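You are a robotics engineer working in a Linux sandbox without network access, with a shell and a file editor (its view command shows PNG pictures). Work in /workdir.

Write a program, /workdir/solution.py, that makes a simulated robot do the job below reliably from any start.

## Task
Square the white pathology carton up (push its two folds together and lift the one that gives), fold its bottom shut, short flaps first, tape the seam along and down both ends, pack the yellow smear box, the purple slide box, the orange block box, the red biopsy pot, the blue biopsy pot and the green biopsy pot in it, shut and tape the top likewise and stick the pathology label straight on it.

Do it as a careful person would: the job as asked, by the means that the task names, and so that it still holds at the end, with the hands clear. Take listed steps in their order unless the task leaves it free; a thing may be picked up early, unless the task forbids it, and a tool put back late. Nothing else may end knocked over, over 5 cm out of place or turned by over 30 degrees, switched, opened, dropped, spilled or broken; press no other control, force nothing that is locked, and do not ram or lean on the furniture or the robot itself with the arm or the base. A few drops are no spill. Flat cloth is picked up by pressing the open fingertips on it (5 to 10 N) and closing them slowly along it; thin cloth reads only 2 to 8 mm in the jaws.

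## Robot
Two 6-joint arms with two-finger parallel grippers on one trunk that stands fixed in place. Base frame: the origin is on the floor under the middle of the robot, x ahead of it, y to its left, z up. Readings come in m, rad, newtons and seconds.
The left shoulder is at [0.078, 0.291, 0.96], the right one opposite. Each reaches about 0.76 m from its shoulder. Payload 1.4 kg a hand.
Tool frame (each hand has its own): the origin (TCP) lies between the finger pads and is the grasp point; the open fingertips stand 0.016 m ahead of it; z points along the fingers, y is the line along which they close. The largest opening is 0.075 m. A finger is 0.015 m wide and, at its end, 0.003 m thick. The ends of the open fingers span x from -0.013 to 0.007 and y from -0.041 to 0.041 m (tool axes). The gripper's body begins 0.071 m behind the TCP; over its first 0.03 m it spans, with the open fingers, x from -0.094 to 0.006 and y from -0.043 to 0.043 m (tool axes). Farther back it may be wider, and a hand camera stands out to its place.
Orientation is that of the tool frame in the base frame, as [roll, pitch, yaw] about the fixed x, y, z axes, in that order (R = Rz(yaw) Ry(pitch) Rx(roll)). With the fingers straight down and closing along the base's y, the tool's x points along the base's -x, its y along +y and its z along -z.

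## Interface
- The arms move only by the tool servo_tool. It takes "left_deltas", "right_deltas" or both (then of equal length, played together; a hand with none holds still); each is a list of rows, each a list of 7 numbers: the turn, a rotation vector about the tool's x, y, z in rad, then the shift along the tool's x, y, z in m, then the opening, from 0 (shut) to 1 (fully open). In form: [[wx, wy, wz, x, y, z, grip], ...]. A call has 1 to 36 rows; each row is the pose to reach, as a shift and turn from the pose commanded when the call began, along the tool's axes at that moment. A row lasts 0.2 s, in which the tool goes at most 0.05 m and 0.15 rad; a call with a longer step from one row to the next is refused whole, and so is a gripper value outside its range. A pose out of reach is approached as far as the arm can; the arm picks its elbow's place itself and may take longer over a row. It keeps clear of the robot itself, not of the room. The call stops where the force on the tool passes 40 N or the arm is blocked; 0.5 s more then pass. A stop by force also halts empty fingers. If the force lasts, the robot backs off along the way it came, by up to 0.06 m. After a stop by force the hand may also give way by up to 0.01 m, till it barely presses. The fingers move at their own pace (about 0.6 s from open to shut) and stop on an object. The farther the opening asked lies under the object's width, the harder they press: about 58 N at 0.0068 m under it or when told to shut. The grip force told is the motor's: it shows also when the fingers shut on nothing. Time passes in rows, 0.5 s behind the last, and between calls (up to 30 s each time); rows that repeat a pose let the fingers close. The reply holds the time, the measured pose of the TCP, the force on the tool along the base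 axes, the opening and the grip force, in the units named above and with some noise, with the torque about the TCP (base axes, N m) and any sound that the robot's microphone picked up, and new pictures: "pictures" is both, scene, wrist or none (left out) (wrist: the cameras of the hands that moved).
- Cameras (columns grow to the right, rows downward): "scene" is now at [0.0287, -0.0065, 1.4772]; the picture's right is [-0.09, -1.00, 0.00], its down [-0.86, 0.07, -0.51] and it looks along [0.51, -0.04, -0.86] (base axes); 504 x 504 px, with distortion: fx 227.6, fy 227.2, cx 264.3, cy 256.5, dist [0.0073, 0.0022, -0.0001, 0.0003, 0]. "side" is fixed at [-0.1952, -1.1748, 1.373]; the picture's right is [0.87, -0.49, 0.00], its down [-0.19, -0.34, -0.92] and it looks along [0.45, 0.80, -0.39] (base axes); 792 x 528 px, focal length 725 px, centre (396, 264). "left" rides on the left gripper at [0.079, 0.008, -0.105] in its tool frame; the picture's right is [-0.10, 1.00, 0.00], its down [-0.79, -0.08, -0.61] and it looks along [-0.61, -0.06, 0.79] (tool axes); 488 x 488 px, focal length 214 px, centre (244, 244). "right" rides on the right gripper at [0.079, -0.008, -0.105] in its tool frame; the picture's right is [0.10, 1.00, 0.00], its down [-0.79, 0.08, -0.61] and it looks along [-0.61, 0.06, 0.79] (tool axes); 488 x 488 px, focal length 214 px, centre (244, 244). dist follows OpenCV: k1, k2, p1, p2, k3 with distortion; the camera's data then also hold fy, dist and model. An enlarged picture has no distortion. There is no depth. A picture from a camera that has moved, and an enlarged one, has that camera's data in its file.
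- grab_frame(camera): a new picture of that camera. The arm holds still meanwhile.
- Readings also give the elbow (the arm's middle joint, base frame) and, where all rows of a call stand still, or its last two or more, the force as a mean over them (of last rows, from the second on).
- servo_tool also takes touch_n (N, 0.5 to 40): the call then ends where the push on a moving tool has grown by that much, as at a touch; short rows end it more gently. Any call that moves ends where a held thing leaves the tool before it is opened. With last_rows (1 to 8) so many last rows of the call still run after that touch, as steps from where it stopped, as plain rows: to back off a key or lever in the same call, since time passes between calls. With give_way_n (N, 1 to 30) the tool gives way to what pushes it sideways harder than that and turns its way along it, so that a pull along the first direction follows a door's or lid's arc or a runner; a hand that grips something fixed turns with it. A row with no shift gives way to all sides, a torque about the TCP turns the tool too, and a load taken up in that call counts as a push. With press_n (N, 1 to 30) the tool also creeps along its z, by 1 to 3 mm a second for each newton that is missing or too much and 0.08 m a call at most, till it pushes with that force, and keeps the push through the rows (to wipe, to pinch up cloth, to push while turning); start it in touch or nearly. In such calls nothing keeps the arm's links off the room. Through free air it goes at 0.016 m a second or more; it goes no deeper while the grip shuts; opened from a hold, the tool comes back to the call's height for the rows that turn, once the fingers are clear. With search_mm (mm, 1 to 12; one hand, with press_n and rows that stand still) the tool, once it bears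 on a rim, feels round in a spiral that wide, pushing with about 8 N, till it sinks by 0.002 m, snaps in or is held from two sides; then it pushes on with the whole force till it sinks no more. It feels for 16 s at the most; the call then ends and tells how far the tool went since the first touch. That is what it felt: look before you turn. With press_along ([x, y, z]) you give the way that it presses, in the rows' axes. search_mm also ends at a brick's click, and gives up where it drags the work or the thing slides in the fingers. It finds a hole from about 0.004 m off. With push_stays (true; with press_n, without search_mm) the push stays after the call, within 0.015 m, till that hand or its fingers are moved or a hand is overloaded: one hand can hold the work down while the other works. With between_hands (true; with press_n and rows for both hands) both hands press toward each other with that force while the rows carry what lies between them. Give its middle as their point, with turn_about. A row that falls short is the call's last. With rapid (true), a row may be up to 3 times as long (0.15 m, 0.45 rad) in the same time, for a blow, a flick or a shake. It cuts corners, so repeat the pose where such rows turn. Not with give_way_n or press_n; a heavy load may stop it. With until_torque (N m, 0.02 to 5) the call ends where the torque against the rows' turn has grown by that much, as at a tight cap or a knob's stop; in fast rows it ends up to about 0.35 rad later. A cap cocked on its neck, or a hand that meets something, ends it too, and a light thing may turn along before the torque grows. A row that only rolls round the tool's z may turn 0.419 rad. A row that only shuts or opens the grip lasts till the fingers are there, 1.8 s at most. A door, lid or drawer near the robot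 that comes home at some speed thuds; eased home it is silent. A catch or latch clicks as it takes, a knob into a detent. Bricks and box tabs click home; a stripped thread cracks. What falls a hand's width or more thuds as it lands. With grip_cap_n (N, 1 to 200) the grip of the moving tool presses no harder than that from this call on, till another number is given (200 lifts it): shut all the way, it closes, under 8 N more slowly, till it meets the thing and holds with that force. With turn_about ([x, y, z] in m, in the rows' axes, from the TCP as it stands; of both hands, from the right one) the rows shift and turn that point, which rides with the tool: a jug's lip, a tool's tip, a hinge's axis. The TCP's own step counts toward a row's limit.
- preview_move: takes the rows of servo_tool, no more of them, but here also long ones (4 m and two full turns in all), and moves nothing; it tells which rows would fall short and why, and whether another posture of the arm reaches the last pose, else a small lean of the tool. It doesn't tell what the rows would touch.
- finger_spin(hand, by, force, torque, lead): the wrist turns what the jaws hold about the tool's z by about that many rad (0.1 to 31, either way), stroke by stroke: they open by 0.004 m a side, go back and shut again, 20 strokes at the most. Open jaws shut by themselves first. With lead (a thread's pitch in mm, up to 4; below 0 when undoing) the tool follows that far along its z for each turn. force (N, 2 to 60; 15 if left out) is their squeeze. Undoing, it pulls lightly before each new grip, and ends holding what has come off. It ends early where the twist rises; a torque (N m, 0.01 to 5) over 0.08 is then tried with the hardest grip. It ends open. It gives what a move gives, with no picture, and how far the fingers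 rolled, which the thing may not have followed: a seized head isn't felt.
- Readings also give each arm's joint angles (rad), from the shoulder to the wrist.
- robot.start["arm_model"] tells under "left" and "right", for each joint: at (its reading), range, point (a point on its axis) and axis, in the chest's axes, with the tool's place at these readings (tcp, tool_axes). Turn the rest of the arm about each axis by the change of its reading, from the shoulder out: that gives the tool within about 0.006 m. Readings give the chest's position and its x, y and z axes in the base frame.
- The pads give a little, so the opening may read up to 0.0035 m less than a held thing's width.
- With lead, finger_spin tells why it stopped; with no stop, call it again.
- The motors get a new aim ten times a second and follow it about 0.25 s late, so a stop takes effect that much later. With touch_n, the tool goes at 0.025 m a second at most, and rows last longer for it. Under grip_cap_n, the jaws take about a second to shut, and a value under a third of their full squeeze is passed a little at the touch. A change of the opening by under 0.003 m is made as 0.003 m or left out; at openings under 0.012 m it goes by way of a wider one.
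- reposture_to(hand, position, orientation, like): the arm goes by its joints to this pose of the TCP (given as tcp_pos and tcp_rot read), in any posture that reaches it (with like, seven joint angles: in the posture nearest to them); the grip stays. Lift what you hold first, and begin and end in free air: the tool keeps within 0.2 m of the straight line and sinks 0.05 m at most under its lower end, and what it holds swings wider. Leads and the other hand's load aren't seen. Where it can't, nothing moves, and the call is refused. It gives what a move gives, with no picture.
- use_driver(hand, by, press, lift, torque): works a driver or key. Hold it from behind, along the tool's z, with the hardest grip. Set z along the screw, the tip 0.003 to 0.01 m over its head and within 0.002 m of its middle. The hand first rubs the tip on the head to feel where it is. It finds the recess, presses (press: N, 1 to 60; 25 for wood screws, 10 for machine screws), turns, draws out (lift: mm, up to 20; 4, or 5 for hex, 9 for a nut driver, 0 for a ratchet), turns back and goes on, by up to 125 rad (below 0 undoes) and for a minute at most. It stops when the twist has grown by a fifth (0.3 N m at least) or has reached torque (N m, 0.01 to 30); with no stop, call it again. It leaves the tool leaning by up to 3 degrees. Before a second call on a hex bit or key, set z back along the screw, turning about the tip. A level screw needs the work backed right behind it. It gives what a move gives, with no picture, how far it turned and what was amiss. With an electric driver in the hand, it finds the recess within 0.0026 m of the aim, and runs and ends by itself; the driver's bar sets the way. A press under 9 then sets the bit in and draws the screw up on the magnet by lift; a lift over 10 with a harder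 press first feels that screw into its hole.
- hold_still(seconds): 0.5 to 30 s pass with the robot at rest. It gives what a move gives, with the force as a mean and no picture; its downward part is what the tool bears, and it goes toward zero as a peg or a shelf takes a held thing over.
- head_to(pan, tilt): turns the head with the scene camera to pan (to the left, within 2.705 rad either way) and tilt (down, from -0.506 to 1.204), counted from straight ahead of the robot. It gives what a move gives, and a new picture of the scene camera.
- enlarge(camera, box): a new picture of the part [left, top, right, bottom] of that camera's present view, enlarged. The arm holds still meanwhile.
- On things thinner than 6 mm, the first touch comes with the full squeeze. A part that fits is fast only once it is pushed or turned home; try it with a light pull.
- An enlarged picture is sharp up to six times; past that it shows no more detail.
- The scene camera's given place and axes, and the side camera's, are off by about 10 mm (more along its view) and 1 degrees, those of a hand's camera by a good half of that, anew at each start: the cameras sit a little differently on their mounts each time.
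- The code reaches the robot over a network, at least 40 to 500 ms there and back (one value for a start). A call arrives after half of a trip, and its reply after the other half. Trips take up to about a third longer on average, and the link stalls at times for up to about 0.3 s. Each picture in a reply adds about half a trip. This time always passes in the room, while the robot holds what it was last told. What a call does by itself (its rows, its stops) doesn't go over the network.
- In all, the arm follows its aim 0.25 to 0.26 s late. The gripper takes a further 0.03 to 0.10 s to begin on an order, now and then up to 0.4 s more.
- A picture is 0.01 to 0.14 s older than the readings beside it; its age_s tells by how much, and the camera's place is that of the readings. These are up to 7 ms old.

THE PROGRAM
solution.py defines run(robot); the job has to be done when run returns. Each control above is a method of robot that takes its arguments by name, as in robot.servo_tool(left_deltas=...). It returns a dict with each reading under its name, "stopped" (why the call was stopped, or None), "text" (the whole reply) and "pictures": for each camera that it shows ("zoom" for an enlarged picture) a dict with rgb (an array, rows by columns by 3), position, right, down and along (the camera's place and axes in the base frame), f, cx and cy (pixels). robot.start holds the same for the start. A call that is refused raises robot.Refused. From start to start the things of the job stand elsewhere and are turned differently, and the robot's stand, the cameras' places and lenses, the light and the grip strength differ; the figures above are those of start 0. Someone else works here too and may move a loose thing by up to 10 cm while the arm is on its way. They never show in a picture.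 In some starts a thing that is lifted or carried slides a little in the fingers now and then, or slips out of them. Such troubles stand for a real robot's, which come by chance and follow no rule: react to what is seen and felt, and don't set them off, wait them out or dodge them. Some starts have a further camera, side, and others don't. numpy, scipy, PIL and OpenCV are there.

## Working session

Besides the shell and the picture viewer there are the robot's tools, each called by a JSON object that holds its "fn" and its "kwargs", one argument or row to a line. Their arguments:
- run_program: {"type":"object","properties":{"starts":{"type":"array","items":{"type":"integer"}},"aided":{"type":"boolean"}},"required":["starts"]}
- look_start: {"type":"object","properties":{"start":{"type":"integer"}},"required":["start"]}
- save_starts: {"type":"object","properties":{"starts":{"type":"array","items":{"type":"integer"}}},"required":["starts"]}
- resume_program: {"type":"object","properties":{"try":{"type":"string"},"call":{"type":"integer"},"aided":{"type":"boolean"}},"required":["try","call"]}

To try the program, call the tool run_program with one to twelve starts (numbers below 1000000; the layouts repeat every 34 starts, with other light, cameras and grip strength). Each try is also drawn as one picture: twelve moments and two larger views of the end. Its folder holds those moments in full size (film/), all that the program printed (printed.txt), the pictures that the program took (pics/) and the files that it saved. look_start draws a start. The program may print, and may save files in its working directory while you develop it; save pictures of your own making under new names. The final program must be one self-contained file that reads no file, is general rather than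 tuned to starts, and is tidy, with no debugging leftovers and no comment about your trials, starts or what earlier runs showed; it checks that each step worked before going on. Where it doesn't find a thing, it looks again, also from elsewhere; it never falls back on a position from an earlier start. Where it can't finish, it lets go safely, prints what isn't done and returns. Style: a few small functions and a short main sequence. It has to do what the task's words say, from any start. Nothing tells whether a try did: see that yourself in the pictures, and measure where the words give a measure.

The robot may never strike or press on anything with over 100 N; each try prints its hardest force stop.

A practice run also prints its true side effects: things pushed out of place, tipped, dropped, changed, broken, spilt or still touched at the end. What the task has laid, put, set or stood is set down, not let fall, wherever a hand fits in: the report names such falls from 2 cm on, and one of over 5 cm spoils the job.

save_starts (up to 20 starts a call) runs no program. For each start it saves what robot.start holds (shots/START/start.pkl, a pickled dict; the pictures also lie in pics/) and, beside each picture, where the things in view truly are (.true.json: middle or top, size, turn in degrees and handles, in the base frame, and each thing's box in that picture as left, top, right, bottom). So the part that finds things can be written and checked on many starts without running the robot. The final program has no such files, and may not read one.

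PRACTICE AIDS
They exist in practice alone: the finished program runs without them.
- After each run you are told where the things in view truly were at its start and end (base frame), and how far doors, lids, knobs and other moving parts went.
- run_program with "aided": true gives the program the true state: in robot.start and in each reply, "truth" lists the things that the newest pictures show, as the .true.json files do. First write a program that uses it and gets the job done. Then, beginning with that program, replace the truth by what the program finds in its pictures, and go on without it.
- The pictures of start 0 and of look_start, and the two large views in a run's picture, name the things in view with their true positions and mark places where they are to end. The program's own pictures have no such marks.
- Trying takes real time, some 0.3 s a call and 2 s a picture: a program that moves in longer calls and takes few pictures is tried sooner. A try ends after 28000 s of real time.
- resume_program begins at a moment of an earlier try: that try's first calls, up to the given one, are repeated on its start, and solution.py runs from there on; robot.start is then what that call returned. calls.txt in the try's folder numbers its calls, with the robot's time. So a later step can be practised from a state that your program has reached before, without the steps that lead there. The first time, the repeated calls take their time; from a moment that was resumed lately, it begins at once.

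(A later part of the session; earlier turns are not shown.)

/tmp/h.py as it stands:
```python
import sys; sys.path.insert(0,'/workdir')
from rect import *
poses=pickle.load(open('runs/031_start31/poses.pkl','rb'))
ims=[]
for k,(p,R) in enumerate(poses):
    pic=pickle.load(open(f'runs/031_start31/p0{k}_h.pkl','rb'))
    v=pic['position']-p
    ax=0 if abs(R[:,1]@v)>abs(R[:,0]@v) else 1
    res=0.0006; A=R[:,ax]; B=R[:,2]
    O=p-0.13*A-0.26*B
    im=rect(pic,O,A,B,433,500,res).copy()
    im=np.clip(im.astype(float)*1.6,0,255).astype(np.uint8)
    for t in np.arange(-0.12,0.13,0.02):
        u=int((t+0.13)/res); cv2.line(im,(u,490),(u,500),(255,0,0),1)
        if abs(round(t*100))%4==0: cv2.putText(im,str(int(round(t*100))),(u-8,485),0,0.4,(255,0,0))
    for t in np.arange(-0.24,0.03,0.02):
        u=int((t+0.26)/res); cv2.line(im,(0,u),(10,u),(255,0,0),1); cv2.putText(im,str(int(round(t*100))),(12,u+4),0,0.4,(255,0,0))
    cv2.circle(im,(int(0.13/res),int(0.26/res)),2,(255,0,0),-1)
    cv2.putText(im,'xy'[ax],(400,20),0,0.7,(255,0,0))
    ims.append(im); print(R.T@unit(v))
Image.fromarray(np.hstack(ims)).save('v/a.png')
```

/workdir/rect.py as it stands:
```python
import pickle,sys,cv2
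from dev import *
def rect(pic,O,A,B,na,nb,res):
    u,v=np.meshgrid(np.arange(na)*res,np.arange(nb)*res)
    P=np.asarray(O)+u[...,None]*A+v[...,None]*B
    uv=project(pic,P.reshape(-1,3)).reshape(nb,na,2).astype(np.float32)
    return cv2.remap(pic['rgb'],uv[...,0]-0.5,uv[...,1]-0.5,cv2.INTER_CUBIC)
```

```bash
cd /workdir && sed -n 290,525p src/b_scene.py
```

```text
        if found.sum() > 0.72 * (seen.sum() + 4) and abs(values[3]) < 0.022:
            return Pose(values, values[2], pose.top[2] + values[3])

    def locate(self, name, wire, size, last, hints, proves, spread=()):
        """Fit a wire model where the thing was last; else at the hints from a wide picture, then again with the hands aside."""
        def guesses():
            if last is not None:
                yield last
            for pan in (0, -0.5, 0.5):
                view = self.look([0.45, 0, TABLE], 1.6, pan)
                for hint in hints(view):
                    yield view.search(wire, *hint)
                self.bot.park()

        for guess in guesses():
            view = self.look(wire(guess)[0].mean((0, 1)), size)
            values, seen, found = fit(wire, view.search(wire, guess, 0.028, 9), [0.01, 0.01, 4, *spread], [view], (7, 4, 3))
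            dev("fit", name, view, wire, values, seen, found)
            values = proves(view, values, found.sum() / (seen.sum() + 4))
            if values is not None:
                return values
        raise Unseen(f'the {name} is not seen')

    def find_flat(self):
        def hints(view):
            plan = self.plan(view, TABLE)
            return [(np.r_[p, 0, 0], 0.06, 90) for p in self.patches(pale(plan) & (plan.max(-1) > 140) & self.near, 0.25)]

        def proves(view, values, share):
            if self.box is None:
                ways = [values, values + [0, 0, 180, 0]]
                values = min(ways, key=lambda way: view.sample(view.tone, view.project(flat_wire(way)[0][::3].reshape(2, 4, 3).mean(1))).sum())
            elif share < 0.9:
                fits = [fit(flat_wire, view.search(flat_wire, np.r_[self.box.values, gape], 0.1, 24), [0.01, 0.01, 4, 0.2 + min(gape, 4)], [view], (7, 4, 3))
                        for gape in (0, 5, 10, 16, 24, 33, 44, 56, 70)]
                values, seen, found = max(fits, key=lambda result: 2 * result[2].sum() - result[1].sum())
                dev("fit", "gape", view, flat_wire, values, seen, found)
                share = found.sum() / (seen.sum() + 4)
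            return values if share > 0.65 else None

        values = self.locate('flat carton', flat_wire, 0.55, self.box and np.r_[self.box.values, self.gape], hints, proves, [0.2 + min(self.gape, 4)])
        self.gape = values[3] * (values[3] > 2)
        return self.expect_box(Pose(values, wrap(values[2]), TABLE))

    def find_box(self, *doubtful):
        """The squared carton, with its skew and the angles of its flaps; the doubtful flaps are looked for at every angle."""
        height = self.box.top[2]
        guess = np.r_[self.box.values, self.skew, self.flaps]

        def wire(values):
            return carton_wire(values, height)

        def hints(view):
            middles = [view.on_level(view.project(np.r_[p, TABLE]), (height + TABLE) / 2 + 0.02)
                       for p in self.patches(pale(self.plan(view, TABLE)) & (self.free > 0), 0.2)]
            return [(np.r_[p[:2], guess[2:]], 0.08, 87) for p in middles[:2]] + [(guess, 0.11, 45)]

        def proves(view, values, share):
            for k in 4 + np.array(doubtful if share > 0.6 else range(-1, 4), int):
                tried = np.arange(-36, 37, 2) if k == 3 else np.arange(-18, 20 if height == LYING else 110, 3)
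                part = slice(None) if k == 3 else slice(8 * k - 32, 8 * k - 29)
                scores = [view.support(*wire(np.r_[values[:k], a, values[k + 1:]]), part) for a in tried]
                values[k] = tried[np.argmax((np.array(scores) + 3) * (1 + (k > 3) * np.exp(-((tried - guess[k]) / 12) ** 2)))]
            values, seen, found = fit(wire, values, [0.005, 0.005, 2, 2, 3, 3, 3, 3], [view], (4, 3))
            dev("fit", "carton2", view, wire, values, seen, found)
            return values if found.sum() > 0.6 * (seen.sum() + 10) else None

        values = self.locate('carton', wire, 0.46, guess, hints, proves, (3, 6, 6, 6, 6))
        return self.expect_box(Pose(values, values[2], height), values[3], values[4:])

    def shows_box(self, box, flaps):
        """Whether the carton is found this way up, with its flaps about so."""
        self.expect_box(box, 0, flaps)
        with contextlib.suppress(Unseen):
            self.find_box()
            return np.abs(self.flaps - flaps).max() < 35
        return False

    def shows_tape(self):
        """Whether tape lies along the seam and down the end that faces the camera."""
        box = self.find_box()
        view, across = self.look(box.top, 0.4), [-0.012, 0, 0.012]
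        parts = grid(across, np.linspace(-0.1, 0.1, 21), [0.003]), grid(across, [0.112], np.linspace(-0.025, -0.006, 8))
        shares = [self.coloured(view, box.spread(points), TAPE_HUE) for points in parts]
        dev('tape', view, shares)
        return shares[0] > 0.75 and shares[1] > 0.5

    def box_close_up(self, h):
        return self.close_up(h, lambda values: carton_wire(np.r_[values, self.skew, self.flaps], self.box.top[2]), self.box)

    def expect_box(self, box, skew=0, flaps=(0, 0, 0, 0)):
        self.box, self.skew, self.flaps = box, skew, np.array(flaps, float)
        standing = 0.08, 0.113, -0.18, 0.004 + 0.076 * cosd(min(flaps))
        self.bot.things['carton'] = box.block(*{TABLE: (0.127, 0.186, 0, 0.012 + 0.15 * sind(self.gape)), LYING: (0.127, 0.113, -0.16, 0.003)}.get(box.top[2], standing))
        return box

    def expect_flap(self, flap, angle):
        self.flaps[flap] = angle
        self.expect_box(self.box, self.skew, self.flaps)

    def find_gun(self):
        def hints(view):
            hubs = self.patches(hued(self.plan(view, TABLE + 0.057), 0), 0.06)
            return [(np.r_[hub - (yawed(a) @ [0.128, 0.026, 0])[:2], a], 0.05, 24) for hub in list(hubs)[:1]
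                    for a in [max(range(-180, 180, 6), key=lambda a: self.coloured(view, Pose(hub, a, TABLE + 0.04).spread(patch(0.06, 0.008) - [0.12, 0.026, 0]), 0))]]

        def proves(view, values, share):
            return values if share > 0.6 and self.coloured(view, Pose(values, values[2], TABLE + 0.042).spread(patch(0.05, 0.006)), 0) > 0.4 else None

        values = self.locate('tape gun', gun_wire, 0.42, self.gun and self.gun.values, hints, proves)
        return self.expect_gun(Pose(values, values[2], TABLE + 0.029))

    def sight_gun(self, place, axes):
        """Where the middle of the held gun's handle is in the tool's axes, and how the gun's axes lie in them."""
        arm = self.bot.arm['right']

        def hold(values):
            lie = axes.T @ turn(values[3:])
            return axes.T @ values[:3] - place * lie[:, 0], lie

        def wire(values):
            middle, lie = hold(values)
            return [arm.pos + (middle + part @ lie.T) @ arm.rot.T for part in held_gun_wire()]

        with arm.bare():
            view = self.look(wire(np.zeros(6))[0].mean((0, 1)), 0.4)
        fits = [fit(wire, (along, 0, depth, 0, droop, 0), [0.005, 0.004, 0.006, 0.02, 0.06, 0.025], [view], (12, 8, 6, 4, 3))
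                for along, depth, droop in grid([-0.012, 0, 0.012], [-0.02, -0.007, 0.007, 0.02], [-0.05, 0.08, 0.2])]
        values, seen, found = max(fits, key=lambda result: result[2].sum())
        dev('fit', 'held', view, wire, values, seen, found)
        if found.sum() < 0.5 * (seen.sum() + 4):
            raise Trouble('the tape gun is not in the hand')
        return hold(values)

    def expect_gun(self, gun):
        self.gun = gun
        for name, (u, v, length, width, top) in GUN.items():
            self.bot.things[name] = gun.moved(u, v).block(length, width, -0.03, top)
        return gun

    def find_label(self):
        def hints(view):
            return [(np.r_[p, 0], 0.08, 180) for p in self.patches(self.plan(view, TABLE + 0.06).max(-1) < 80, 0.15)]

        values = self.locate('label', label_wire, 0.42, self.label and self.label.values, hints, lambda view, values, share: values if share > 0.65 else None)
        return self.expect_label(Pose(values, values[2], TABLE + 0.075))

    def sight_label(self, tip, along, slope):
        """By how much the label in the hand is shifted and turned from hanging straight from the tip at this slope."""
        axes = frame(cosd(slope) * along - sind(slope) * Z, np.cross(Z, along))
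        side = np.array([(0.038, up, ahead) for ahead, up in ((-0.015, -0.0015), (0.023, 0.002), (0.061, 0.002), (0.099, 0))])
        rim = outline(np.vstack([side, side[::-1] * [-1, 1, 1]]))

        def wire(values):
            return tip + values[:3] + rim @ (turn(values[3:]) @ axes).T, NO_PANELS

        view = self.look(tip + 0.04 * axes[:, 2], 0.3)
        fits = [fit(wire, np.r_[shift, 0, 0, 0], [0.006] * 3 + [0.05] * 3, [view], (14, 9, 6, 4, 3)) for shift in grid(*[[-0.007, 0, 0.007]] * 2, [0])]
        values, seen, found = max(fits, key=lambda result: result[2].sum())
        dev('fit', 'held', view, wire, values, seen, found)
        if found.sum() > 0.7 * (seen.sum() + 4):
            return values[:3], values[3:]
        if self.shows_label():
            raise Trouble('the label has not come off its feeder')
        return np.zeros((2, 3))

    def shows_label(self):
        """Whether the label lies on its feeder."""
        view, points = self.look(self.label.top, 0.3), self.label.spread(patch(0.04, 0.03))
        white = view.sample(view.rgb, view.project(points))[view.shows(points)].min(-1) > 110
        dev('say', 'white', white.sum(), len(white))
        return white.sum() > 0.4 * (len(white) + 4)

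    def find_stuck_label(self):
        box = self.find_box()
        guess = box.moved(-0.034, 0, 0.0025, 90)

        def wire(values):
            return placed(values, guess.top[2], outline(rectangle((0, 0, 0), (0.057, 0, 0), (0, 0.038, 0))))

        values = self.locate('stuck label', wire, 0.25, guess.values, lambda view: [], lambda view, values, share: values if share > 0.6 else None)
        return Pose(values, values[2], guess.top[2])

    def expect_label(self, label):
        self.label, self.bot.things['feeder'] = label, label.moved(0.015, 0).block(0.07, 0.06, -0.075, 0)
        return label

    def find_item(self, name):
        hue, size = ITEMS[name]
        top, last = TABLE + 0.004 + size[2], self.items.get(name)

        def hints(view):
            mask = hued(self.plan(view, top), hue, 11 + hue / 20, 0.35 if hue in (0, 138) else 0.2) & self.near
            mask &= distance(self.GRID + top * Z, self.gun.moved(0.09, 0.016).block(0.155, 0.063, -1, 1)) > 0.02
            return [(np.r_[p, 0], 0.024, 90 * (size[0] > size[1])) for p in self.patches(mask, size[1] + 0.01)]

        def proves(view, values, share):
            return values if share > 0.52 and self.coloured(view, Pose(values, values[2], top).spread(0.45 * patch(*size[:2])), hue) > 0.25 else None

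        values = self.locate(name, lambda values: item_wire(values, size), 0.36, last and last.values, hints, proves)
        return self.expect_item(name, Pose(values, values[2] * (size[0] > size[1]), top))

    def expect_item(self, name, item):
        size = ITEMS[name][1]
        self.items[name], self.bot.things[name] = item, item.block(size[0] / 2, size[1] / 2, -size[2], 0)
        return item

    def coloured(self, view, points, hue):
        """How many of the points that show have this hue."""
        seen = view.shows(points)
        return hued(view.sample(view.rgb, view.project(points)), hue, 11 + hue / 20, 0.35 if hue in (0, 138) else 0.12)[seen].sum() / (seen.sum() + 4)

    def survey(self):
        """Find the table, the things of the job, and what else stands on it."""
        view = self.look([0.45, 0, TABLE], 1.8, 0)
        plan = self.plan(view, TABLE)
        green = cv2.morphologyEx((hued(plan, 155, 28, 0.1) & ~hued(plan, 155, 28, 0.4)).astype(np.uint8), cv2.MORPH_OPEN, np.ones((3, 3)))
        parts = cv2.connectedComponents(green)[1]
        green = (parts == 1 + np.bincount(parts.ravel())[1:].argmax()).astype(np.uint8)
        self.table = cv2.fillConvexPoly(np.zeros_like(green), cv2.convexHull(cv2.findNonZero(green)), 1) > 0
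        self.near = self.GRID[..., 0] < 0.72
        self.find_flat()
        self.home = self.find_gun()
        self.find_label()
        for name in ITEMS:
            self.find_item(name)
        for name in ('carton', *GUN):
            centre, axes, half = self.bot.things[name]
            corners = centre + (np.array(list(np.ndindex(2, 2, 2))) * 2 - 1) * (half + (0.006 if name == 'carton' else 0.016)) @ axes.T
            cv2.fillConvexPoly(green, cv2.convexHull(self.cells(view.on_level(view.project(corners), TABLE))[:, ::-1].copy()), 1)
        self.free = self.depth(cv2.morphologyEx(green, cv2.MORPH_CLOSE, np.ones((3, 3))) | ~self.table)
        self.inside = self.depth(self.table)
```

```bash
cd /workdir && cat src/b_eyes.py; cat go.sh build.sh merge.sh; cat s11.py; cat s13.py
```

```text
# ---------------------------------------------------------------- pictures

BASE = np.zeros(3), np.eye(3)


def outline(*polygons):
    """The sides of polygons, as segments."""
    return np.concatenate([np.stack([p, np.roll(p, -1, 0)], 1) for p in map(np.asarray, polygons)])


def rectangle(centre, a, b):
    return np.asarray(centre) + np.array([[-1, -1], [1, -1], [1, 1], [-1, 1]]) @ np.array([a, b])


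def circle(centre, radius, axes=np.eye(3), count=24):
    angles = np.arange(count) * 360 / count
    return centre + radius * np.column_stack([cosd(angles), sind(angles)]) @ axes.T[:2]


class View:
    """A picture and its camera. mount is the camera's own shift and turn; blind holds the spheres that cover the arms."""

    def __init__(self, picture, mount, blind=beads(), carrier=BASE):
        p, R = carrier
        self.given = R.T @ (picture['position'] - p), R.T @ np.column_stack([picture[k] for k in ('right', 'down', 'along')])
        self.focal = np.array([picture['f'], picture.get('fy', picture['f'])])
        self.centre = np.array([picture['cx'], picture['cy']]) - 0.5
        self.rgb, self.blind = picture['rgb'].astype(np.float32), blind
        self.tone = cv2.GaussianBlur(np.log(self.rgb + 15), (0, 0), 0.8)
        self.place(mount, carrier)

    def place(self, mount, carrier=BASE):
        (eye, axes), (p, R) = self.given, carrier
        self.eye, self.axes = p + R @ (eye + axes @ mount[:3]), R @ axes @ turn(mount[3:])

    def project(self, points):
        local = (points - self.eye) @ self.axes
        return self.centre + self.focal * local[..., :2] / local[..., 2:]

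    def on_level(self, pixels, z):
        rays = np.concatenate([(pixels - self.centre) / self.focal, np.ones(np.shape(pixels)[:-1] + (1,))], -1) @ self.axes.T
        return self.eye + rays * (z - self.eye[2]) / rays[..., 2:]

    def pixel_size(self, point):
        return (point - self.eye) @ self.axes[:, 2] / self.focal[0]

    def sample(self, image, pixels, border=cv2.BORDER_REPLICATE):
        flat = pixels.reshape(len(pixels), -1, 2).astype(np.float32)
        return cv2.remap(image, flat, None, cv2.INTER_LINEAR, borderMode=border).reshape(pixels.shape[:-1] + image.shape[2:])

    def shows(self, points, panels=np.zeros((0, 4, 3))):
        """Which points lie in the picture, and behind neither an arm nor one of these parallelograms."""
        pixels, rays = self.project(points), points - self.eye
        seen = ((pixels > 3) & (pixels < np.array(self.rgb.shape[1::-1]) - 4)).all(-1) & (rays @ self.axes[:, 2] > 0.03)
        far, spheres = np.linalg.norm(rays, axis=1)[:, None], self.blind[:, :3] - self.eye
        along = rays @ spheres.T / far
        seen &= ~(((spheres ** 2).sum(1) - along ** 2 < self.blind[:, 3] ** 2) & (along > 0.04) & (along < far + self.blind[:, 3])).any(1)
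        for corner, a, _, b in panels:
            basis = np.linalg.inv(np.column_stack([a - corner, b - corner, unit(np.cross(a - corner, b - corner))]))
            start, step = basis @ (self.eye - corner), rays @ basis.T
            t = -start[2] / step[:, 2]
            hit = start[:2] + t[:, None] * step[:, :2]
            seen &= ~((t > 0) & (t < 1 - 0.004 / far[:, 0]) & ((hit > -0.01) & (hit < 1.01)).all(1))
        return seen

    def marks(self, segments, panels):
        """Visible places on the segments: their segment, how far along it they lie, and the normal in the picture."""
        ends = self.project(segments)
        runs = ends[:, 1] - ends[:, 0]
        lengths = np.linalg.norm(runs, axis=1) + 1e-9
        counts = np.ceil(lengths.clip(0, 900) / 9).astype(int)
        index = np.repeat(np.arange(len(segments)), counts)
        share = np.concatenate([(np.arange(n) + 0.5) / n for n in counts])[:, None]
        seen = self.shows(between(segments, index, share), panels)
        return index[seen], share[seen], (runs / lengths[:, None])[index[seen]] @ np.array([[0, 1], [-1, 0]])

    def edges(self, pixels, normals, reach):
        """For each place, how many pixels along its normal the best edge lies, and how strong that is."""
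        steps = np.arange(-reach - 2, reach + 3)
        across = pixels[:, None] + steps[:, None] * normals[:, None]
        profile = np.mean([self.sample(self.tone, across + k * normals[:, None, ::-1] * [1, -1]) for k in (-2, 0, 2)], 0)
        slope = np.linalg.norm(profile[:, 2:] - profile[:, :-2], axis=-1)
        before, here, after = slope[:, :-2], slope[:, 1:-1], slope[:, 2:]
        best = ((here >= before) * (here >= after) * np.sqrt(here) * np.exp(-(steps[2:-2] / reach) ** 2)).argmax(1)
        before, here, after = (a[np.arange(len(best)), best] for a in (before, here, after))
        peak = (here >= before) & (here >= after)
        return best - reach + peak * 0.5 * (after - before) / (np.abs(2 * here - before - after) + 1e-6), here * peak

    def support(self, segments, panels, part):
        """How many places on a part of a wire model lie on clear edges, less half of those that do not."""
        index, share, normals = self.marks(segments[part], panels)
        if not len(index):
            return 0
        strength = self.edges(self.project(between(segments[part], index, share)), normals, 2)[1]
        return (np.clip(strength / 0.15, 0, 1.2) - 0.2).sum()

    def search(self, shape, guess, span, swing):
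        """The place (x, y, angle, ...) within span and swing of the guess where most of a wire model lies on edges."""
        step = max(0.004, span / 24)
        blur = step / self.pixel_size(np.r_[guess[:2], 0.8])
        dx, dy = (cv2.Sobel(self.tone, -1, *order) / 4 for order in ((1, 0), (0, 1)))
        maps = [np.clip(np.linalg.norm(dx * cosd(a) + dy * sind(a), axis=-1) / 0.08 - 0.4, 0, 1) *
                (np.linalg.norm(dx * cosd(a) + dy * sind(a), axis=-1) > 1.8 * np.linalg.norm(dx * sind(a) - dy * cosd(a), axis=-1))
                for a in range(0, 180, 15)]
        maps = np.array([cv2.GaussianBlur(cv2.dilate(cv2.medianBlur(m.astype(np.float32), 3), np.ones((1 + int(blur),) * 2)), (0, 0), blur / 2) for m in maps])
        maps[:, [0, -1]] = maps[:, :, [0, -1]] = 0
        line = np.arange(-span, span + step / 2, step)
        shifts = np.stack(np.meshgrid(line, line, [0]), -1).reshape(-1, 1, 3)
        found = []
        for angle in guess[2] + np.arange(-swing, swing + 1, 3):
            values = np.r_[guess[:2], angle, guess[3:]]
            segments, panels = shape(values)
            index, share, normals = self.marks(segments, panels)
            pixels = np.clip(self.project(between(segments, index, share) + shifts).round().astype(int), 0, np.array(maps.shape[:0:-1]) - 1)
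            scores = maps[np.round(bearing(normals.T) / 15).astype(int) % 12, pixels[..., 1], pixels[..., 0]].sum(1) / (len(index) + 20)
            values[:2] += shifts[scores.argmax(), 0, :2]
            found.append((scores.max(), values))
        return max(found, key=lambda pair: pair[0])[1]


def between(segments, index, share):
    return segments[index, 0] * (1 - share) + segments[index, 1] * share


def fit(shape, guess, spread, views, reaches=(10, 6, 4, 3)):
    """Draw a wire model onto the edges in the views. Gives its values, and for each segment its places seen and those found."""
    values, spread = np.array(guess, float), np.array(spread, float)
    for reach in reaches:
        segments, panels = shape(values)
        marks = [(view, *view.marks(segments, panels)) for view in views]
        marks = [mark for mark in marks if len(mark[1])]
        if not marks:
            return values, np.zeros(len(segments)), np.zeros(len(segments))
        wanted, strength = np.hstack([view.edges(view.project(between(segments, i, s)), n, reach) for view, i, s, n in marks])

        def across(x):
            segments = shape(x)[0]
            return np.concatenate([(view.project(between(segments, i, s)) * n).sum(1) for view, i, s, n in marks])

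        slopes = np.column_stack([across(values + 0.01 * d) - across(values - 0.01 * d) for d in np.diag(spread)]) / 0.02
        trust, step = np.clip(strength / 0.06 - 0.5, 0, 1), np.zeros(len(values))
        for scale in np.geomspace(reach, reach / 4, 6):
            weighted = slopes.T * trust / (1 + ((wanted - slopes @ step) / scale) ** 2) ** 2 / 4
            step = np.linalg.solve(weighted @ slopes + np.eye(len(step)), weighted @ wanted + (guess - values) / spread)
        values = values + step * spread
    index = np.concatenate([mark[1] for mark in marks])
    found = (trust > 0.2) & (np.abs(wanted - slopes @ step) < 2)
    return values, np.bincount(index, minlength=len(segments)), np.bincount(index, found, len(segments))
#!/bin/bash
# go.sh "runs/N stage"|"" until "talk,stages" [start|all]: build, configure the dev stub, dry run; ONLY=a,b picks the steps
cd /workdir; ./build.sh; export OMP_NUM_THREADS=1 OPENBLAS_NUM_THREADS=1
printf "import sys; sys.path.insert(0,'/workdir')\nfrom h import staged\ndef run(robot): staged(robot)\n" > solution.py
python - "$1" "$2" "$3" "$ONLY" <<'Q'
import sys,json; json.dump({'from':sys.argv[1],'until':sys.argv[2],'talk':sys.argv[3].split(','),'only':[s for s in sys.argv[4].split(',') if s]},open('/workdir/conf.json','w'))
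Q
[ "$4" = none ] || python h.py $4 2>&1 | tail -${TAIL:-36} | cut -c1-${CUT:-220}
#!/bin/bash
cat /workdir/src/[a-z]_*.py > /workdir/main.py
#!/bin/bash
# writes the self-contained solution.py from src/
cd /workdir; cat src/[a-y]_*.py | grep -v -E '^\s*dev\(' > solution.py; python -m pyflakes solution.py 2>/dev/null; python -c "import solution"; wc -l solution.py
import pickle, sys, multiprocessing
import h
from h import *
def one(n):
    start = pickle.load(open(f'shots/{n}/start.pkl', 'rb')); robot = Fake(start); bot = DevBot(robot); robot.bot = bot; scene = FakeScene(bot); scene.layout = n; G.update(bot=bot, scene=scene); os.environ['NOROUTE'] = '1'
    bot.park(); scene.survey(); scene.expect_box(scene.spot(FOLDING.raised(UPRIGHT), swing=15)); bot.arm['left'].tip = PAD; out = []
    for name in list(ITEMS)[:3]:
        item = scene.items[name]; (length, width, _), (*_, pitch, _, ahead) = ITEMS[name][1], BERTHS[name]; res = []
        for tilt in (0, 6, -6, 12, -12, 18, -18, 24, -24):
            best = max((bot.leeway('left', [(p, R), (p + 0.06 * Z, R)], (width + 0.016) / 0.075, [name]) - more ** 2 / 3e5, more) for angle in (0, 180) for more in (-20, -10, 0, 10, 20, 27, 34)
                       for way in [item.moved(0, 0, 0, angle)] for p, R in [(way.at(ahead, 0, -0.004), lean(way.U, way.V, pitch + more, tilt))])
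            if best[0] > 0.003: break
        if tilt or abs(best[1]) > 10: out.append(f'{name[:3]} t{tilt} m{best[1]} {best[0]:.3f} r{np.linalg.norm(item.top[:2] - [0.06, 0.3]):.2f}')
        del bot.things[name]
    return out
if __name__ == '__main__':
    with multiprocessing.Pool(2) as pool:
        for n, o in enumerate(pool.map(one, range(34))):
            if o: builtins.print(n, o)
import pickle, sys, itertools
import h
from h import *
def setup(n):
    start = pickle.load(open(f'shots/{n}/start.pkl', 'rb')); robot = Fake(start); bot = DevBot(robot); robot.bot = bot; return bot
bot = setup(0); L, R = bot.arm['left'], bot.arm['right']; L.tip = TIP
def test(x, y, ang, roll, hv, pitch, tilt, skew, steep=58):
    out = []
    for height in (UPTURNED, UPRIGHT):
        box = Pose((x, y), ang, height); askew = box.moved(0, 0, 0, skew)
        ql = L.posture(box.at(0.063, hv, 0.003), lean(-askew.V, askew.U, pitch, tilt))
        if ql is None: return None
        cl, rl = L.body(ql, 0); gap = hand = slack = own = 9
        for droop in (0.04, 0.14):
            lie = GRIPPED.T @ turn([0, droop, 0]); R.tip = -0.05 * lie[:, 0] + lie @ ROLLER; half = GRIPPED @ turn(turn_of(GRIPPED @ lie) / 2); R.cargo = gun_shape(0.05, lie.T)
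            gun = lambda t: turn(np.radians(np.interp(t, [38, 55], [0, roll])) * box.V) @ np.column_stack([-Z, -box.V, -box.U]) @ yawed(t) @ half.T
            for v, z, t in ((-0.125, -0.05, -25), (0, 0.014, -20), (0.04, 0.014, 0), (0.08, 0.014, 28), (0.098, 0.014, 38), (0.133, 0.008, 46), (0.133, -0.005, 52), (0.133, -0.018, steep), (0.12, -0.06, steep), (0.12, -0.06, 40), (0.14, 0.04, 20)):
                q = R.posture(box.at(0, v, z), gun(t))
                if q is None: slack = -1; continue
                c, r = R.body(q, 0.3); d = np.linalg.norm(c[:, None] - cl, axis=-1) - r[:, None] - rl
                slack = min(slack, R.chain.slack(q)); own = min(own, min((distance(c, bot.things[k]) - r)[:-6].min() for k in ('platform', 'mast', 'head')))
                if v >= 0: gap = min(gap, d[:, -16:].min()); hand = min(hand, d[:, :-16].min())
        out += [gap, hand, own, slack, L.chain.slack(ql)]
    return np.round(out, 3)
base = dict(x=0.508, y=-0.016, ang=55, roll=7, hv=0.05, pitch=56, tilt=-45, skew=-18)
builtins.print('base', test(**base))
for k, vals in dict(x=(0.48, 0.53), y=(0.01, -0.04, -0.06), ang=(48, 62, 68), roll=(0, -5), hv=(0.02, 0.08), pitch=(48, 64), tilt=(-35, -55), skew=(-30, -8), steep=(54, 62)).items():
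    for v in vals: builtins.print(k, v, test(**{**base, k: v}))
```

```bash
cd /workdir && ./build.sh && export OMP_NUM_THREADS=1 OPENBLAS_NUM_THREADS=1 && timeout 500 python s11.py 2>&1 | tail -30; cat h.py
```

```text
1 ['yel t6 m10 0.015 r0.54']
4 ['ora t0 m-20 0.014 r0.35']
15 ['pur t0 m27 0.012 r0.52']
21 ['yel t12 m10 0.011 r0.56']
25 ['pur t-6 m20 0.010 r0.55']
28 ['yel t6 m10 0.015 r0.53']
31 ['ora t0 m-20 0.013 r0.26']
33 ['pur t18 m0 0.009 r0.59']
"""dev harness"""
import os, sys, pickle, json, time, traceback
from PIL import Image
import main as m
from main import *
np.set_printoptions(precision=3, suppress=True, linewidth=200)
def ii(v): return '[' + ' '.join(str(int(round(x))) for x in np.ravel(v)) + ']'
def short(n): return n.replace('white pathology carton', 'C')
def conf(): return json.load(open('/workdir/conf.json'))
G = {}
import builtins
def print(*a, loud=False, **k):
    if 'bot' in G and not G['bot'].fake or G.get('live'):
        with open('log.txt', 'a') as f: builtins.print(*a, file=f, **k)
        if not loud: return
    builtins.print(*a, **k)
def talks(stage): t = conf()['talk']; return stage in t or 'all' in t
def line(up=2):
    f = sys._getframe(up)
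    while f.f_code.co_name in ('call', 'go', 'both', 'track', 'move', 'travel', 'approach', 'park', 'play', '<listcomp>', 'settle'): f = f.f_back
    return f'{f.f_code.co_name[:8]}:{f.f_lineno}'
class DevBot(Bot):
    def __init__(self, robot):
        self.n = 0; self.T = {'pathology label': {}, 'C left wall': {}}; self.fresh = []; self.stage = ''; self.worst = {}; self.pn = 0
        Bot.__init__(self, robot); self.upd(robot.start); self.side = robot.start['pictures'].get('side')
    @property
    def fake(self): return isinstance(self.robot, Fake)
    def upd(self, r):
        if r.get('pictures') and r.get('truth') is not None:
            self.fresh = [short(t['name']) for t in r['truth']]
            for t in r['truth']: self.T[short(t['name'])] = t
    def call(self, name, **kw):
        if not hasattr(self, 'real'): self.real = {h: a.reading for h, a in self.arm.items()}; self.J = []
        before = {h: a.q for h, a in self.arm.items()}; reply = Bot.call(self, name, **kw); self.n += 1; self.upd(reply)
        if name == 'servo_tool' and not self.fake:
            for h, a in self.arm.items():
                rows = []
                if h + '_deltas' in kw:
                    p, R = self.real[h]; q = a.q
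                    for d in kw[h + '_deltas'][::-1]: q = a.told.near(p + R @ d[3:6], R @ turn(d[:3]), q, 6)[0]; rows.insert(0, q)
                    d = kw[h + '_deltas'][-1]; self.real[h] = p + R @ d[3:6], R @ turn(d[:3])
                if reply['stopped']: self.real[h] = a.reading
                if rows: self.J.append(dict(n=self.n, h=h, stage=self.stage, line=line(), rows=np.array(rows), q=a.q, q0=before[h], wanted=a.wanted, bend=a.bend, way=a.way, push=a.push, weight=a.weight, centre=a.centre, w=np.r_[reply[h + '_force'], reply[h + '_ft_torque']], t=reply['time'], stop=reply['stopped']))
        odd = [l for l in reply.get('text', '').split('\n') if l and not l.startswith(('time', 'left_', 'right_', 'chest', 'head', 'left joints', 'right joints', 'heard', 'stops so far'))]
        if odd and name not in ('enlarge', 'grab_frame', 'head_to'): print('   NOTE', self.n, self.stage, str(odd)[:200], loud=True)
        if name == 'servo_tool' and not self.fake:
            with open('trace.txt', 'a') as f:
                builtins.print(self.n, self.stage, line(), *[h[0] + ii(a.at * 1000) + 'e' + ii((a.at - a.goal) * 1000) + 'F' + ii(a.push) + f'w{a.width * 1000:.0f} q' + ii(a.q * 100) + ii((a.q - a.wanted) * 100) for h, a in self.arm.items() if h + '_deltas' in kw], self.sounds(), file=f)
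        if self.heard('thud') or self.heard('crack'): print('   SOUND', self.n, self.stage, self.sounds(), loud=True)
        return reply
    def move(self, paths, **kw):
        ok = Bot.move(self, paths, **kw)
        if self.fake:
            for h in paths:
                but = [k for k in self.things if k in ('carton', 'table', *G.get('skip', ()))] + (list(GUN) if line().startswith(('take_gun', 'lay_gun')) else list(ITEMS) if line().startswith('take_ite') else ['feeder'] if line().startswith('take_lab') else [])
                g = float(self.clearance(h, self.arm[h].wanted, but=but)); s = self.arm[h].chain.slack(self.arm[h].wanted)
                if os.environ.get('GAPS'): print(line(), h[0], round(g, 3), round(s, 2), end=' | ')
                for key, val in ((h[0] + 'gap', g), (h[0] + 'slack', s)):
                    if val < self.worst.get(key, (9,))[0]: self.worst[key] = (round(float(val), 3), line())
        return ok
    def route(self, h, goal, grip, but):
        if os.environ.get('NOROUTE'): return goal[None]
        a = self.arm[h]; w = Bot.route(self, h, goal, grip, but); extra = np.linalg.norm(np.diff(np.vstack([a.wanted, w]), axis=0), axis=1).sum() - np.linalg.norm(goal - a.wanted)
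        if extra > max(0.8, self.worst.get('detour', (0,))[0]): self.worst['detour'] = (round(float(extra), 1), line())
        return w
    def sounds(self): return ' '.join(l[7:] for l in self.last['text'].split('\n') if l.startswith('heard'))
    def angles(self):
        T = self.T; return ' '.join(f"{''.join(w[0] for w in k.split()[1:])}={T[k]['now']:.0f}" for k in sorted(self.fresh) if 'now' in T[k] and k.startswith('C '))
    def save(self, name, rgb, **data):
        Image.fromarray(rgb).save(f'p{self.pn:03d}_{name}.png')
        if data: pickle.dump(dict(data, truth={k: self.T[k] for k in self.fresh}, q={h: (a.q, a.width) for h, a in self.arm.items()}, stage=self.stage), open(f'p{self.pn:03d}_{name}.pkl', 'wb'))
        self.pn += 1
def peek(name, P, size=0.5, cam='side'):
    bot, scene = G['bot'], G['scene']; P = np.array(P, float)
    if cam in HANDS: pic = bot.call('grab_frame', camera=cam)['pictures'][cam]
    elif cam == 'side' and bot.side:
        v = View(bot.side, np.zeros(6)); u, w = v.project(P); H, W = v.rgb.shape[:2]; h = min(size / 2 / v.pixel_size(P), W / 2 - 1); hv = h * H / W
        u = np.clip(u, h, W - h); w = np.clip(w, hv, H - hv); pic = bot.call('enlarge', camera=cam, box=[int(u - h), int(w - hv), int(u + h), int(w + hv)])['pictures']['zoom']
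    else: pic = scene.look(P, size).picture
    bot.save(name, pic['rgb'], pic=pic, mount=scene.mounts, gains=scene.gains, box=scene.box)
def draw(view, out, col=(255, 0, 255)):
    img = np.ascontiguousarray(view.rgb.clip(0, 255).astype(np.uint8)); i, s, n = view.marks(*out)
    for u, v in view.project(between(out[0], i, s)): cv2.circle(img, (int(u + .5), int(v + .5)), 1, col, -1)
    return img
def dev(tag, *x):
    bot, scene = G['bot'], G['scene']; talk = talks(bot.stage)
    if tag == 'miss':
        if x[1] / 0.03 * 57.3 > max(3, bot.worst.get('dev', (0,))[0]): bot.worst['dev'] = (round(x[1] / 0.03 * 57.3), x[0][0] + line(3))
        return
    if tag == 'more':
        more = round(np.degrees(np.arccos(-x[1][2][2, 2])) * np.sign(-x[1][2][2, 0]) - BERTHS[x[0]][2])
        if abs(more) > 10: bot.worst['more ' + x[0][:3]] = (more, '')
        return
    if tag == 'rest' and (talk or bot.fake): bot.worst['rest'] = (ii(x[0] * [100, 100, 1]), round(float(x[1]), 3))
    if tag == 'say' and str(x[0]) == 'bend' and x[1] > 48 and bot.fake: bot.worst['bend'] = (x[1], '')
    if tag == 'say' and str(x[0]) == 'steep' and x[1] < 55 and bot.fake: bot.worst['bend'] = (x[1], 'steep')
    if tag == 'way' and bot.fake:
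        if x[0] < 7 or x[2][2] != 48 or x[2][0] != x[2][1]: bot.worst[f'more way{len(bot.worst)}'] = (x[0], x[1][0] + ii(x[2]))
        return
    if tag == 'retry':
        tb = [t for t in traceback.extract_tb(x[0].__traceback__) if t.name not in ('staged', '<lambda>', 'go', 'both', 'move', 'travel', 'reach', 'route', '<listcomp>', 'persist', 'play')]
        if bot.fake: raise x[0]
        print('   RETRY', bot.n, bot.stage, ' '.join(f'{t.name[:8]}:{t.lineno}' for t in tb), str(x[0])[:60], loud=True); return
    if tag == 'stand':
        if bot.fake and (x[0] != 'right' or x[1][1:] != [55, 0] or x[2] < 0.004): bot.worst['more stand'] = (x[0][0] + ii(x[1]), round(x[2], 3))
        if not bot.fake: print('   stand', *x)
        return
    if bot.fake: return
    if tag == 'tape': bot.save('tape', x[0].rgb.clip(0, 255).astype(np.uint8), pic=x[0].picture, mount=scene.mounts, gains=scene.gains, box=scene.box); print('  ', bot.pn - 1, 'tape', np.round(x[1], 2)); return
    if tag == 'inside':
        img = np.ascontiguousarray(x[0].rgb.clip(0, 255).astype(np.uint8))
        for u, v in x[0].project(x[1][x[0].shows(x[1])])[::7]: cv2.circle(img, (int(u), int(v)), 0, (255, 0, 255), -1)
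        bot.save('inside', img, pic=x[0].picture); print('  ', bot.pn - 1, 'inside', x[2], end=''); tag = 'items'
    if tag == 'way': print('   way', *x); return
    if tag == 'gape':
        print(f"   a{x[0]:.0f} F{x[1]:.0f} slip{x[2] * 1000:.0f} z{x[3][2] * 1000:.0f}", end=''); return
    if tag == 'fit':
        name, view, wire, values, seen, found = x; share = found.sum() / (seen.sum() + 1e-9)
        if name != 'carton': bot.save('fit_' + name.split()[0], draw(view, wire(values)), pic=view.picture, blind=view.blind, mount=scene.mounts, gains=scene.gains, values=values, box=scene.box, flaps=getattr(scene, 'flaps', None))
        if name != 'carton' and (talk and name != 'carton2' or share < 0.7): print('   fit', bot.pn - 1, name[:8], f'{share:.2f}/{seen.sum():.0f}', ii(values * (np.r_[1000, 1000, np.ones(len(values) - 2)] if name not in ('held', 'close') else 1000 if name == 'held' else [1000, 1000, 1, 1000])), bot.angles() if name == 'carton2' else '')
        return
    if tag == 'hand':
        h, shots, shift, values, share = x; print(f'[{h[0]} {share:.2f}', ii(shift * 1000), ii(np.degrees(values[:6]) * 10), ii(values[6:9] * 1000), end='] ')
        if talk: bot.save('hand', np.vstack([np.hstack([draw(v, flat_wire(np.r_[scene.box.values, 0]))[:330] for v, q in shots[k:k + 4]]) for k in (0, 4, 8)]))
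        return
    if not talk or tag == 'rest': return
    if tag == 'roll': print(ii(x[0] @ scene.box.axes * 1000) + bot.sounds()[:4], end=''); return
    if tag == 'say': print('  ', *[v if isinstance(v, str) else np.round(v, 3) for v in x]); return
    snd = bot.sounds(); offs = [h[0] + ii((a.at - a.goal) * 1000) for h, a in bot.arm.items() if a.push.any() or a.weight or a.error() > 0.004]
    if tag == 'items':
        print('  ', *[k.split()[0] + ii((np.array(bot.T[k]['centre']) - scene.box.top) @ scene.box.axes * 1000 + [0, 0, 96]) + f"t{bot.T[k].get('tilt', 0):.0f}" for k in ITEMS if k in bot.fresh and k not in bot.things]); return
    if tag == 'roller':
        a = bot.arm['right']; peek(tag, a.at + 0.08 * Z, 0.42, 'scene'); g = bot.T.get('red tape gun')
        if 'red tape gun' in bot.fresh:
            H, C = np.array(g['handles'][0]), np.array(g['centre']); mid, lie = G['hold']; R = a.rot @ lie; H0 = a.pos + a.rot @ mid; dH, dC = H - H0, C - H0 - R @ [0.0937, 0.016, 0]
            print('   true-model H, C, roller', *[ii(d @ scene.box.axes * 1000) for d in (dH, dC, dH + (dC - dH) * 2.5)])
        return
    if tag == 'peek': peek(*x); print('  ', bot.pn - 1, x[0], *offs[:1], end=''); return
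    else: peek(tag, scene.box.top, 0.55)
    t = bot.T.get('C', {}); print('  ', bot.pn - 1, tag, *[np.round(v, 3) for v in x], snd, bot.angles(), *((t['centre'], t['yaw'], t['tilt']) if 'C' in bot.fresh else ()), *offs)
m.dev = dev
class DevScene(Scene):
    def sight_gun(self, *a): G['hold'] = Scene.sight_gun(self, *a); return G['hold']
    def view(self, picture, *a):
        v = Scene.view(self, picture, *a); v.picture = picture; return v
class FakeScene(Scene):
    def calibrate(self): pass
    def calibrate_hand(self, h):
        for p, R in self.lookouts(h, self.box): self.bot.travel(h, p, R, 1)
        self.bot.park()
    def survey(self):
        D = pickle.load(open(f'/workdir/fake/{self.layout}.pkl', 'rb')); self.free, self.inside = D['free'], D['inside']
        self.expect_box(D['box']); self.home = self.expect_gun(D['gun']); self.expect_label(D['label'])
        for k, p in D['items'].items(): self.expect_item(k, p)
    def find_flat(self): return self.box
    def find_box(self, *a): return self.box
    def close_up(self, h, wire, pose): return pose
    def find_gun(self, hand=None): return self.gun
    def sight_gun(self, place, axes): lie = axes.T @ turn([0, 0.06, 0]); return -place * lie[:, 0], lie
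    def find_label(self): return self.label
    def sight_label(self, *a): return np.zeros(3), np.zeros(3)
    def find_stuck_label(self): return self.box.moved(-0.034, 0, 0.0025, 90)
    def find_item(self, name, hand=None): return self.items[name]
    def shows_tape(self): return True
    def hand_view(self, h):
        class V:
            rgb = None
            def shows(s, p): return np.ones(len(p), bool)
            def project(s, p): return p
            def sample(s, *a): return cv2.cvtColor(np.float32([[[c[0], 1, 1] for c in ITEMS.values()] * 9]), cv2.COLOR_HSV2RGB)[0] * 255
        return V()
class Fake:
    class Refused(Exception): pass
    def __init__(self, start): self.start = start; self.bot = None
    def __getattr__(self, name):
        def f(**kw):
            r = dict(self.bot.last, stopped=None, truth=None, text='', pictures={})
            if name == 'servo_tool':
                for h in HANDS:
                    st = np.diff(np.vstack([np.zeros(7), kw.get(h + '_deltas', [[0] * 7])]), axis=0)
                    if np.linalg.norm(st[:, 3:6], axis=1).max() > 0.15 or np.linalg.norm(st[:, :3], axis=1).max() > 0.45: print('STEP too long', h, self.bot.stage)
            for h, a in self.bot.arm.items():
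                p, R = a.told.pose(a.wanted); r[h + '_tcp_pos'] = p; r[h + '_tcp_rot'] = Rotation.from_matrix(R).as_euler('xyz'); r[h + '_joint angles'] = np.insert(a.wanted, 2, 0); r[h + '_gripper_width'] = 0.075 * a.grip
            return r
        return f
def staged(robot, layout=None, quiet=False):
    C = conf(); steps = list(m.STEPS); names = [n for n, f in steps]; fake = isinstance(robot, Fake); log = []
    if C.get('only'): steps = [(n, getattr(m, n, None) or dict(steps)[n]) for n in C['only']]
    if C['from'] and not quiet:
        run, stage = C['from'].split(); bot, scene = pickle.load(open(f'/workdir/{run}/ck_{stage}.pkl', 'rb')); bot.robot = robot; bot.pn = 0
        if not C.get('only'): steps = steps[names.index(stage) + 1:]
        if fake: scene.__class__ = FakeScene
    else:
        bot = DevBot(robot); scene = (FakeScene if fake else DevScene)(bot); scene.layout = layout
    if fake: robot.bot = bot
    else: G['live'] = True
    G.update(bot=bot, scene=scene)
    if fake: m.Arm.holds = lambda *a: True; bot.dry = True
    for name, f in steps:
        bot.stage = name; bot.worst = {}; t = time.time()
        try: f(bot, scene)
        except Trouble as e:
            tb = [x for x in traceback.extract_tb(e.__traceback__) if x.name not in ('staged', '<lambda>', 'go', 'both', 'move', 'travel', 'reach', 'route', '<listcomp>')]
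            msg = f"FAIL {name} {' '.join(f'{x.name[:8]}:{x.lineno}' for x in tb)} {e}"
            if quiet: return log + [msg]
            print(msg, 'call', bot.n, loud=True)
            if not fake: pickle.dump(bot.J, open('joints.pkl', 'wb'))
            break
        if not fake: pickle.dump(bot.J, open('joints.pkl', 'wb')); bot.robot = None; pickle.dump((bot, scene), open(f'ck_{name}.pkl', 'wb')); bot.robot = robot
        if quiet: log += [f'{name} {k}={v[0]}@{v[1]}' for k, v in bot.worst.items() if k in ('bend', 'dev') or k.startswith('more') or k == 'detour' and v[0] > 2.5 or k == 'rest' and v[1] < 0.015 or k[1:] == 'gap' and v[0] < float(os.environ.get('G', -0.003)) or k[1:] == 'slack' and v[0] < float(os.environ.get('S', 0.01))]
        elif fake: print('==', name, *[f'{k}={v[0]}@{v[1]}' for k, v in bot.worst.items()], f'{time.time() - t:.1f}s')
        else: print(f'\n== {name} {bot.n}')
        if name == C['until']: break
    return log
def dry(n, quiet=True):
    import h
    return h.staged(h.Fake(pickle.load(open(f'/workdir/shots/{n}/start.pkl', 'rb'))), n, quiet)
if __name__ == '__main__':
    if sys.argv[1:] == ['all']:
        with multiprocessing.Pool(os.cpu_count()) as pool:
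            for n, log in enumerate(pool.map(dry, range(34))):
                if log: print(n, *[l.replace("'", '') for l in log], sep=' | ')
    else: dry(int(sys.argv[1]) if len(sys.argv) > 1 else 31, False)
```

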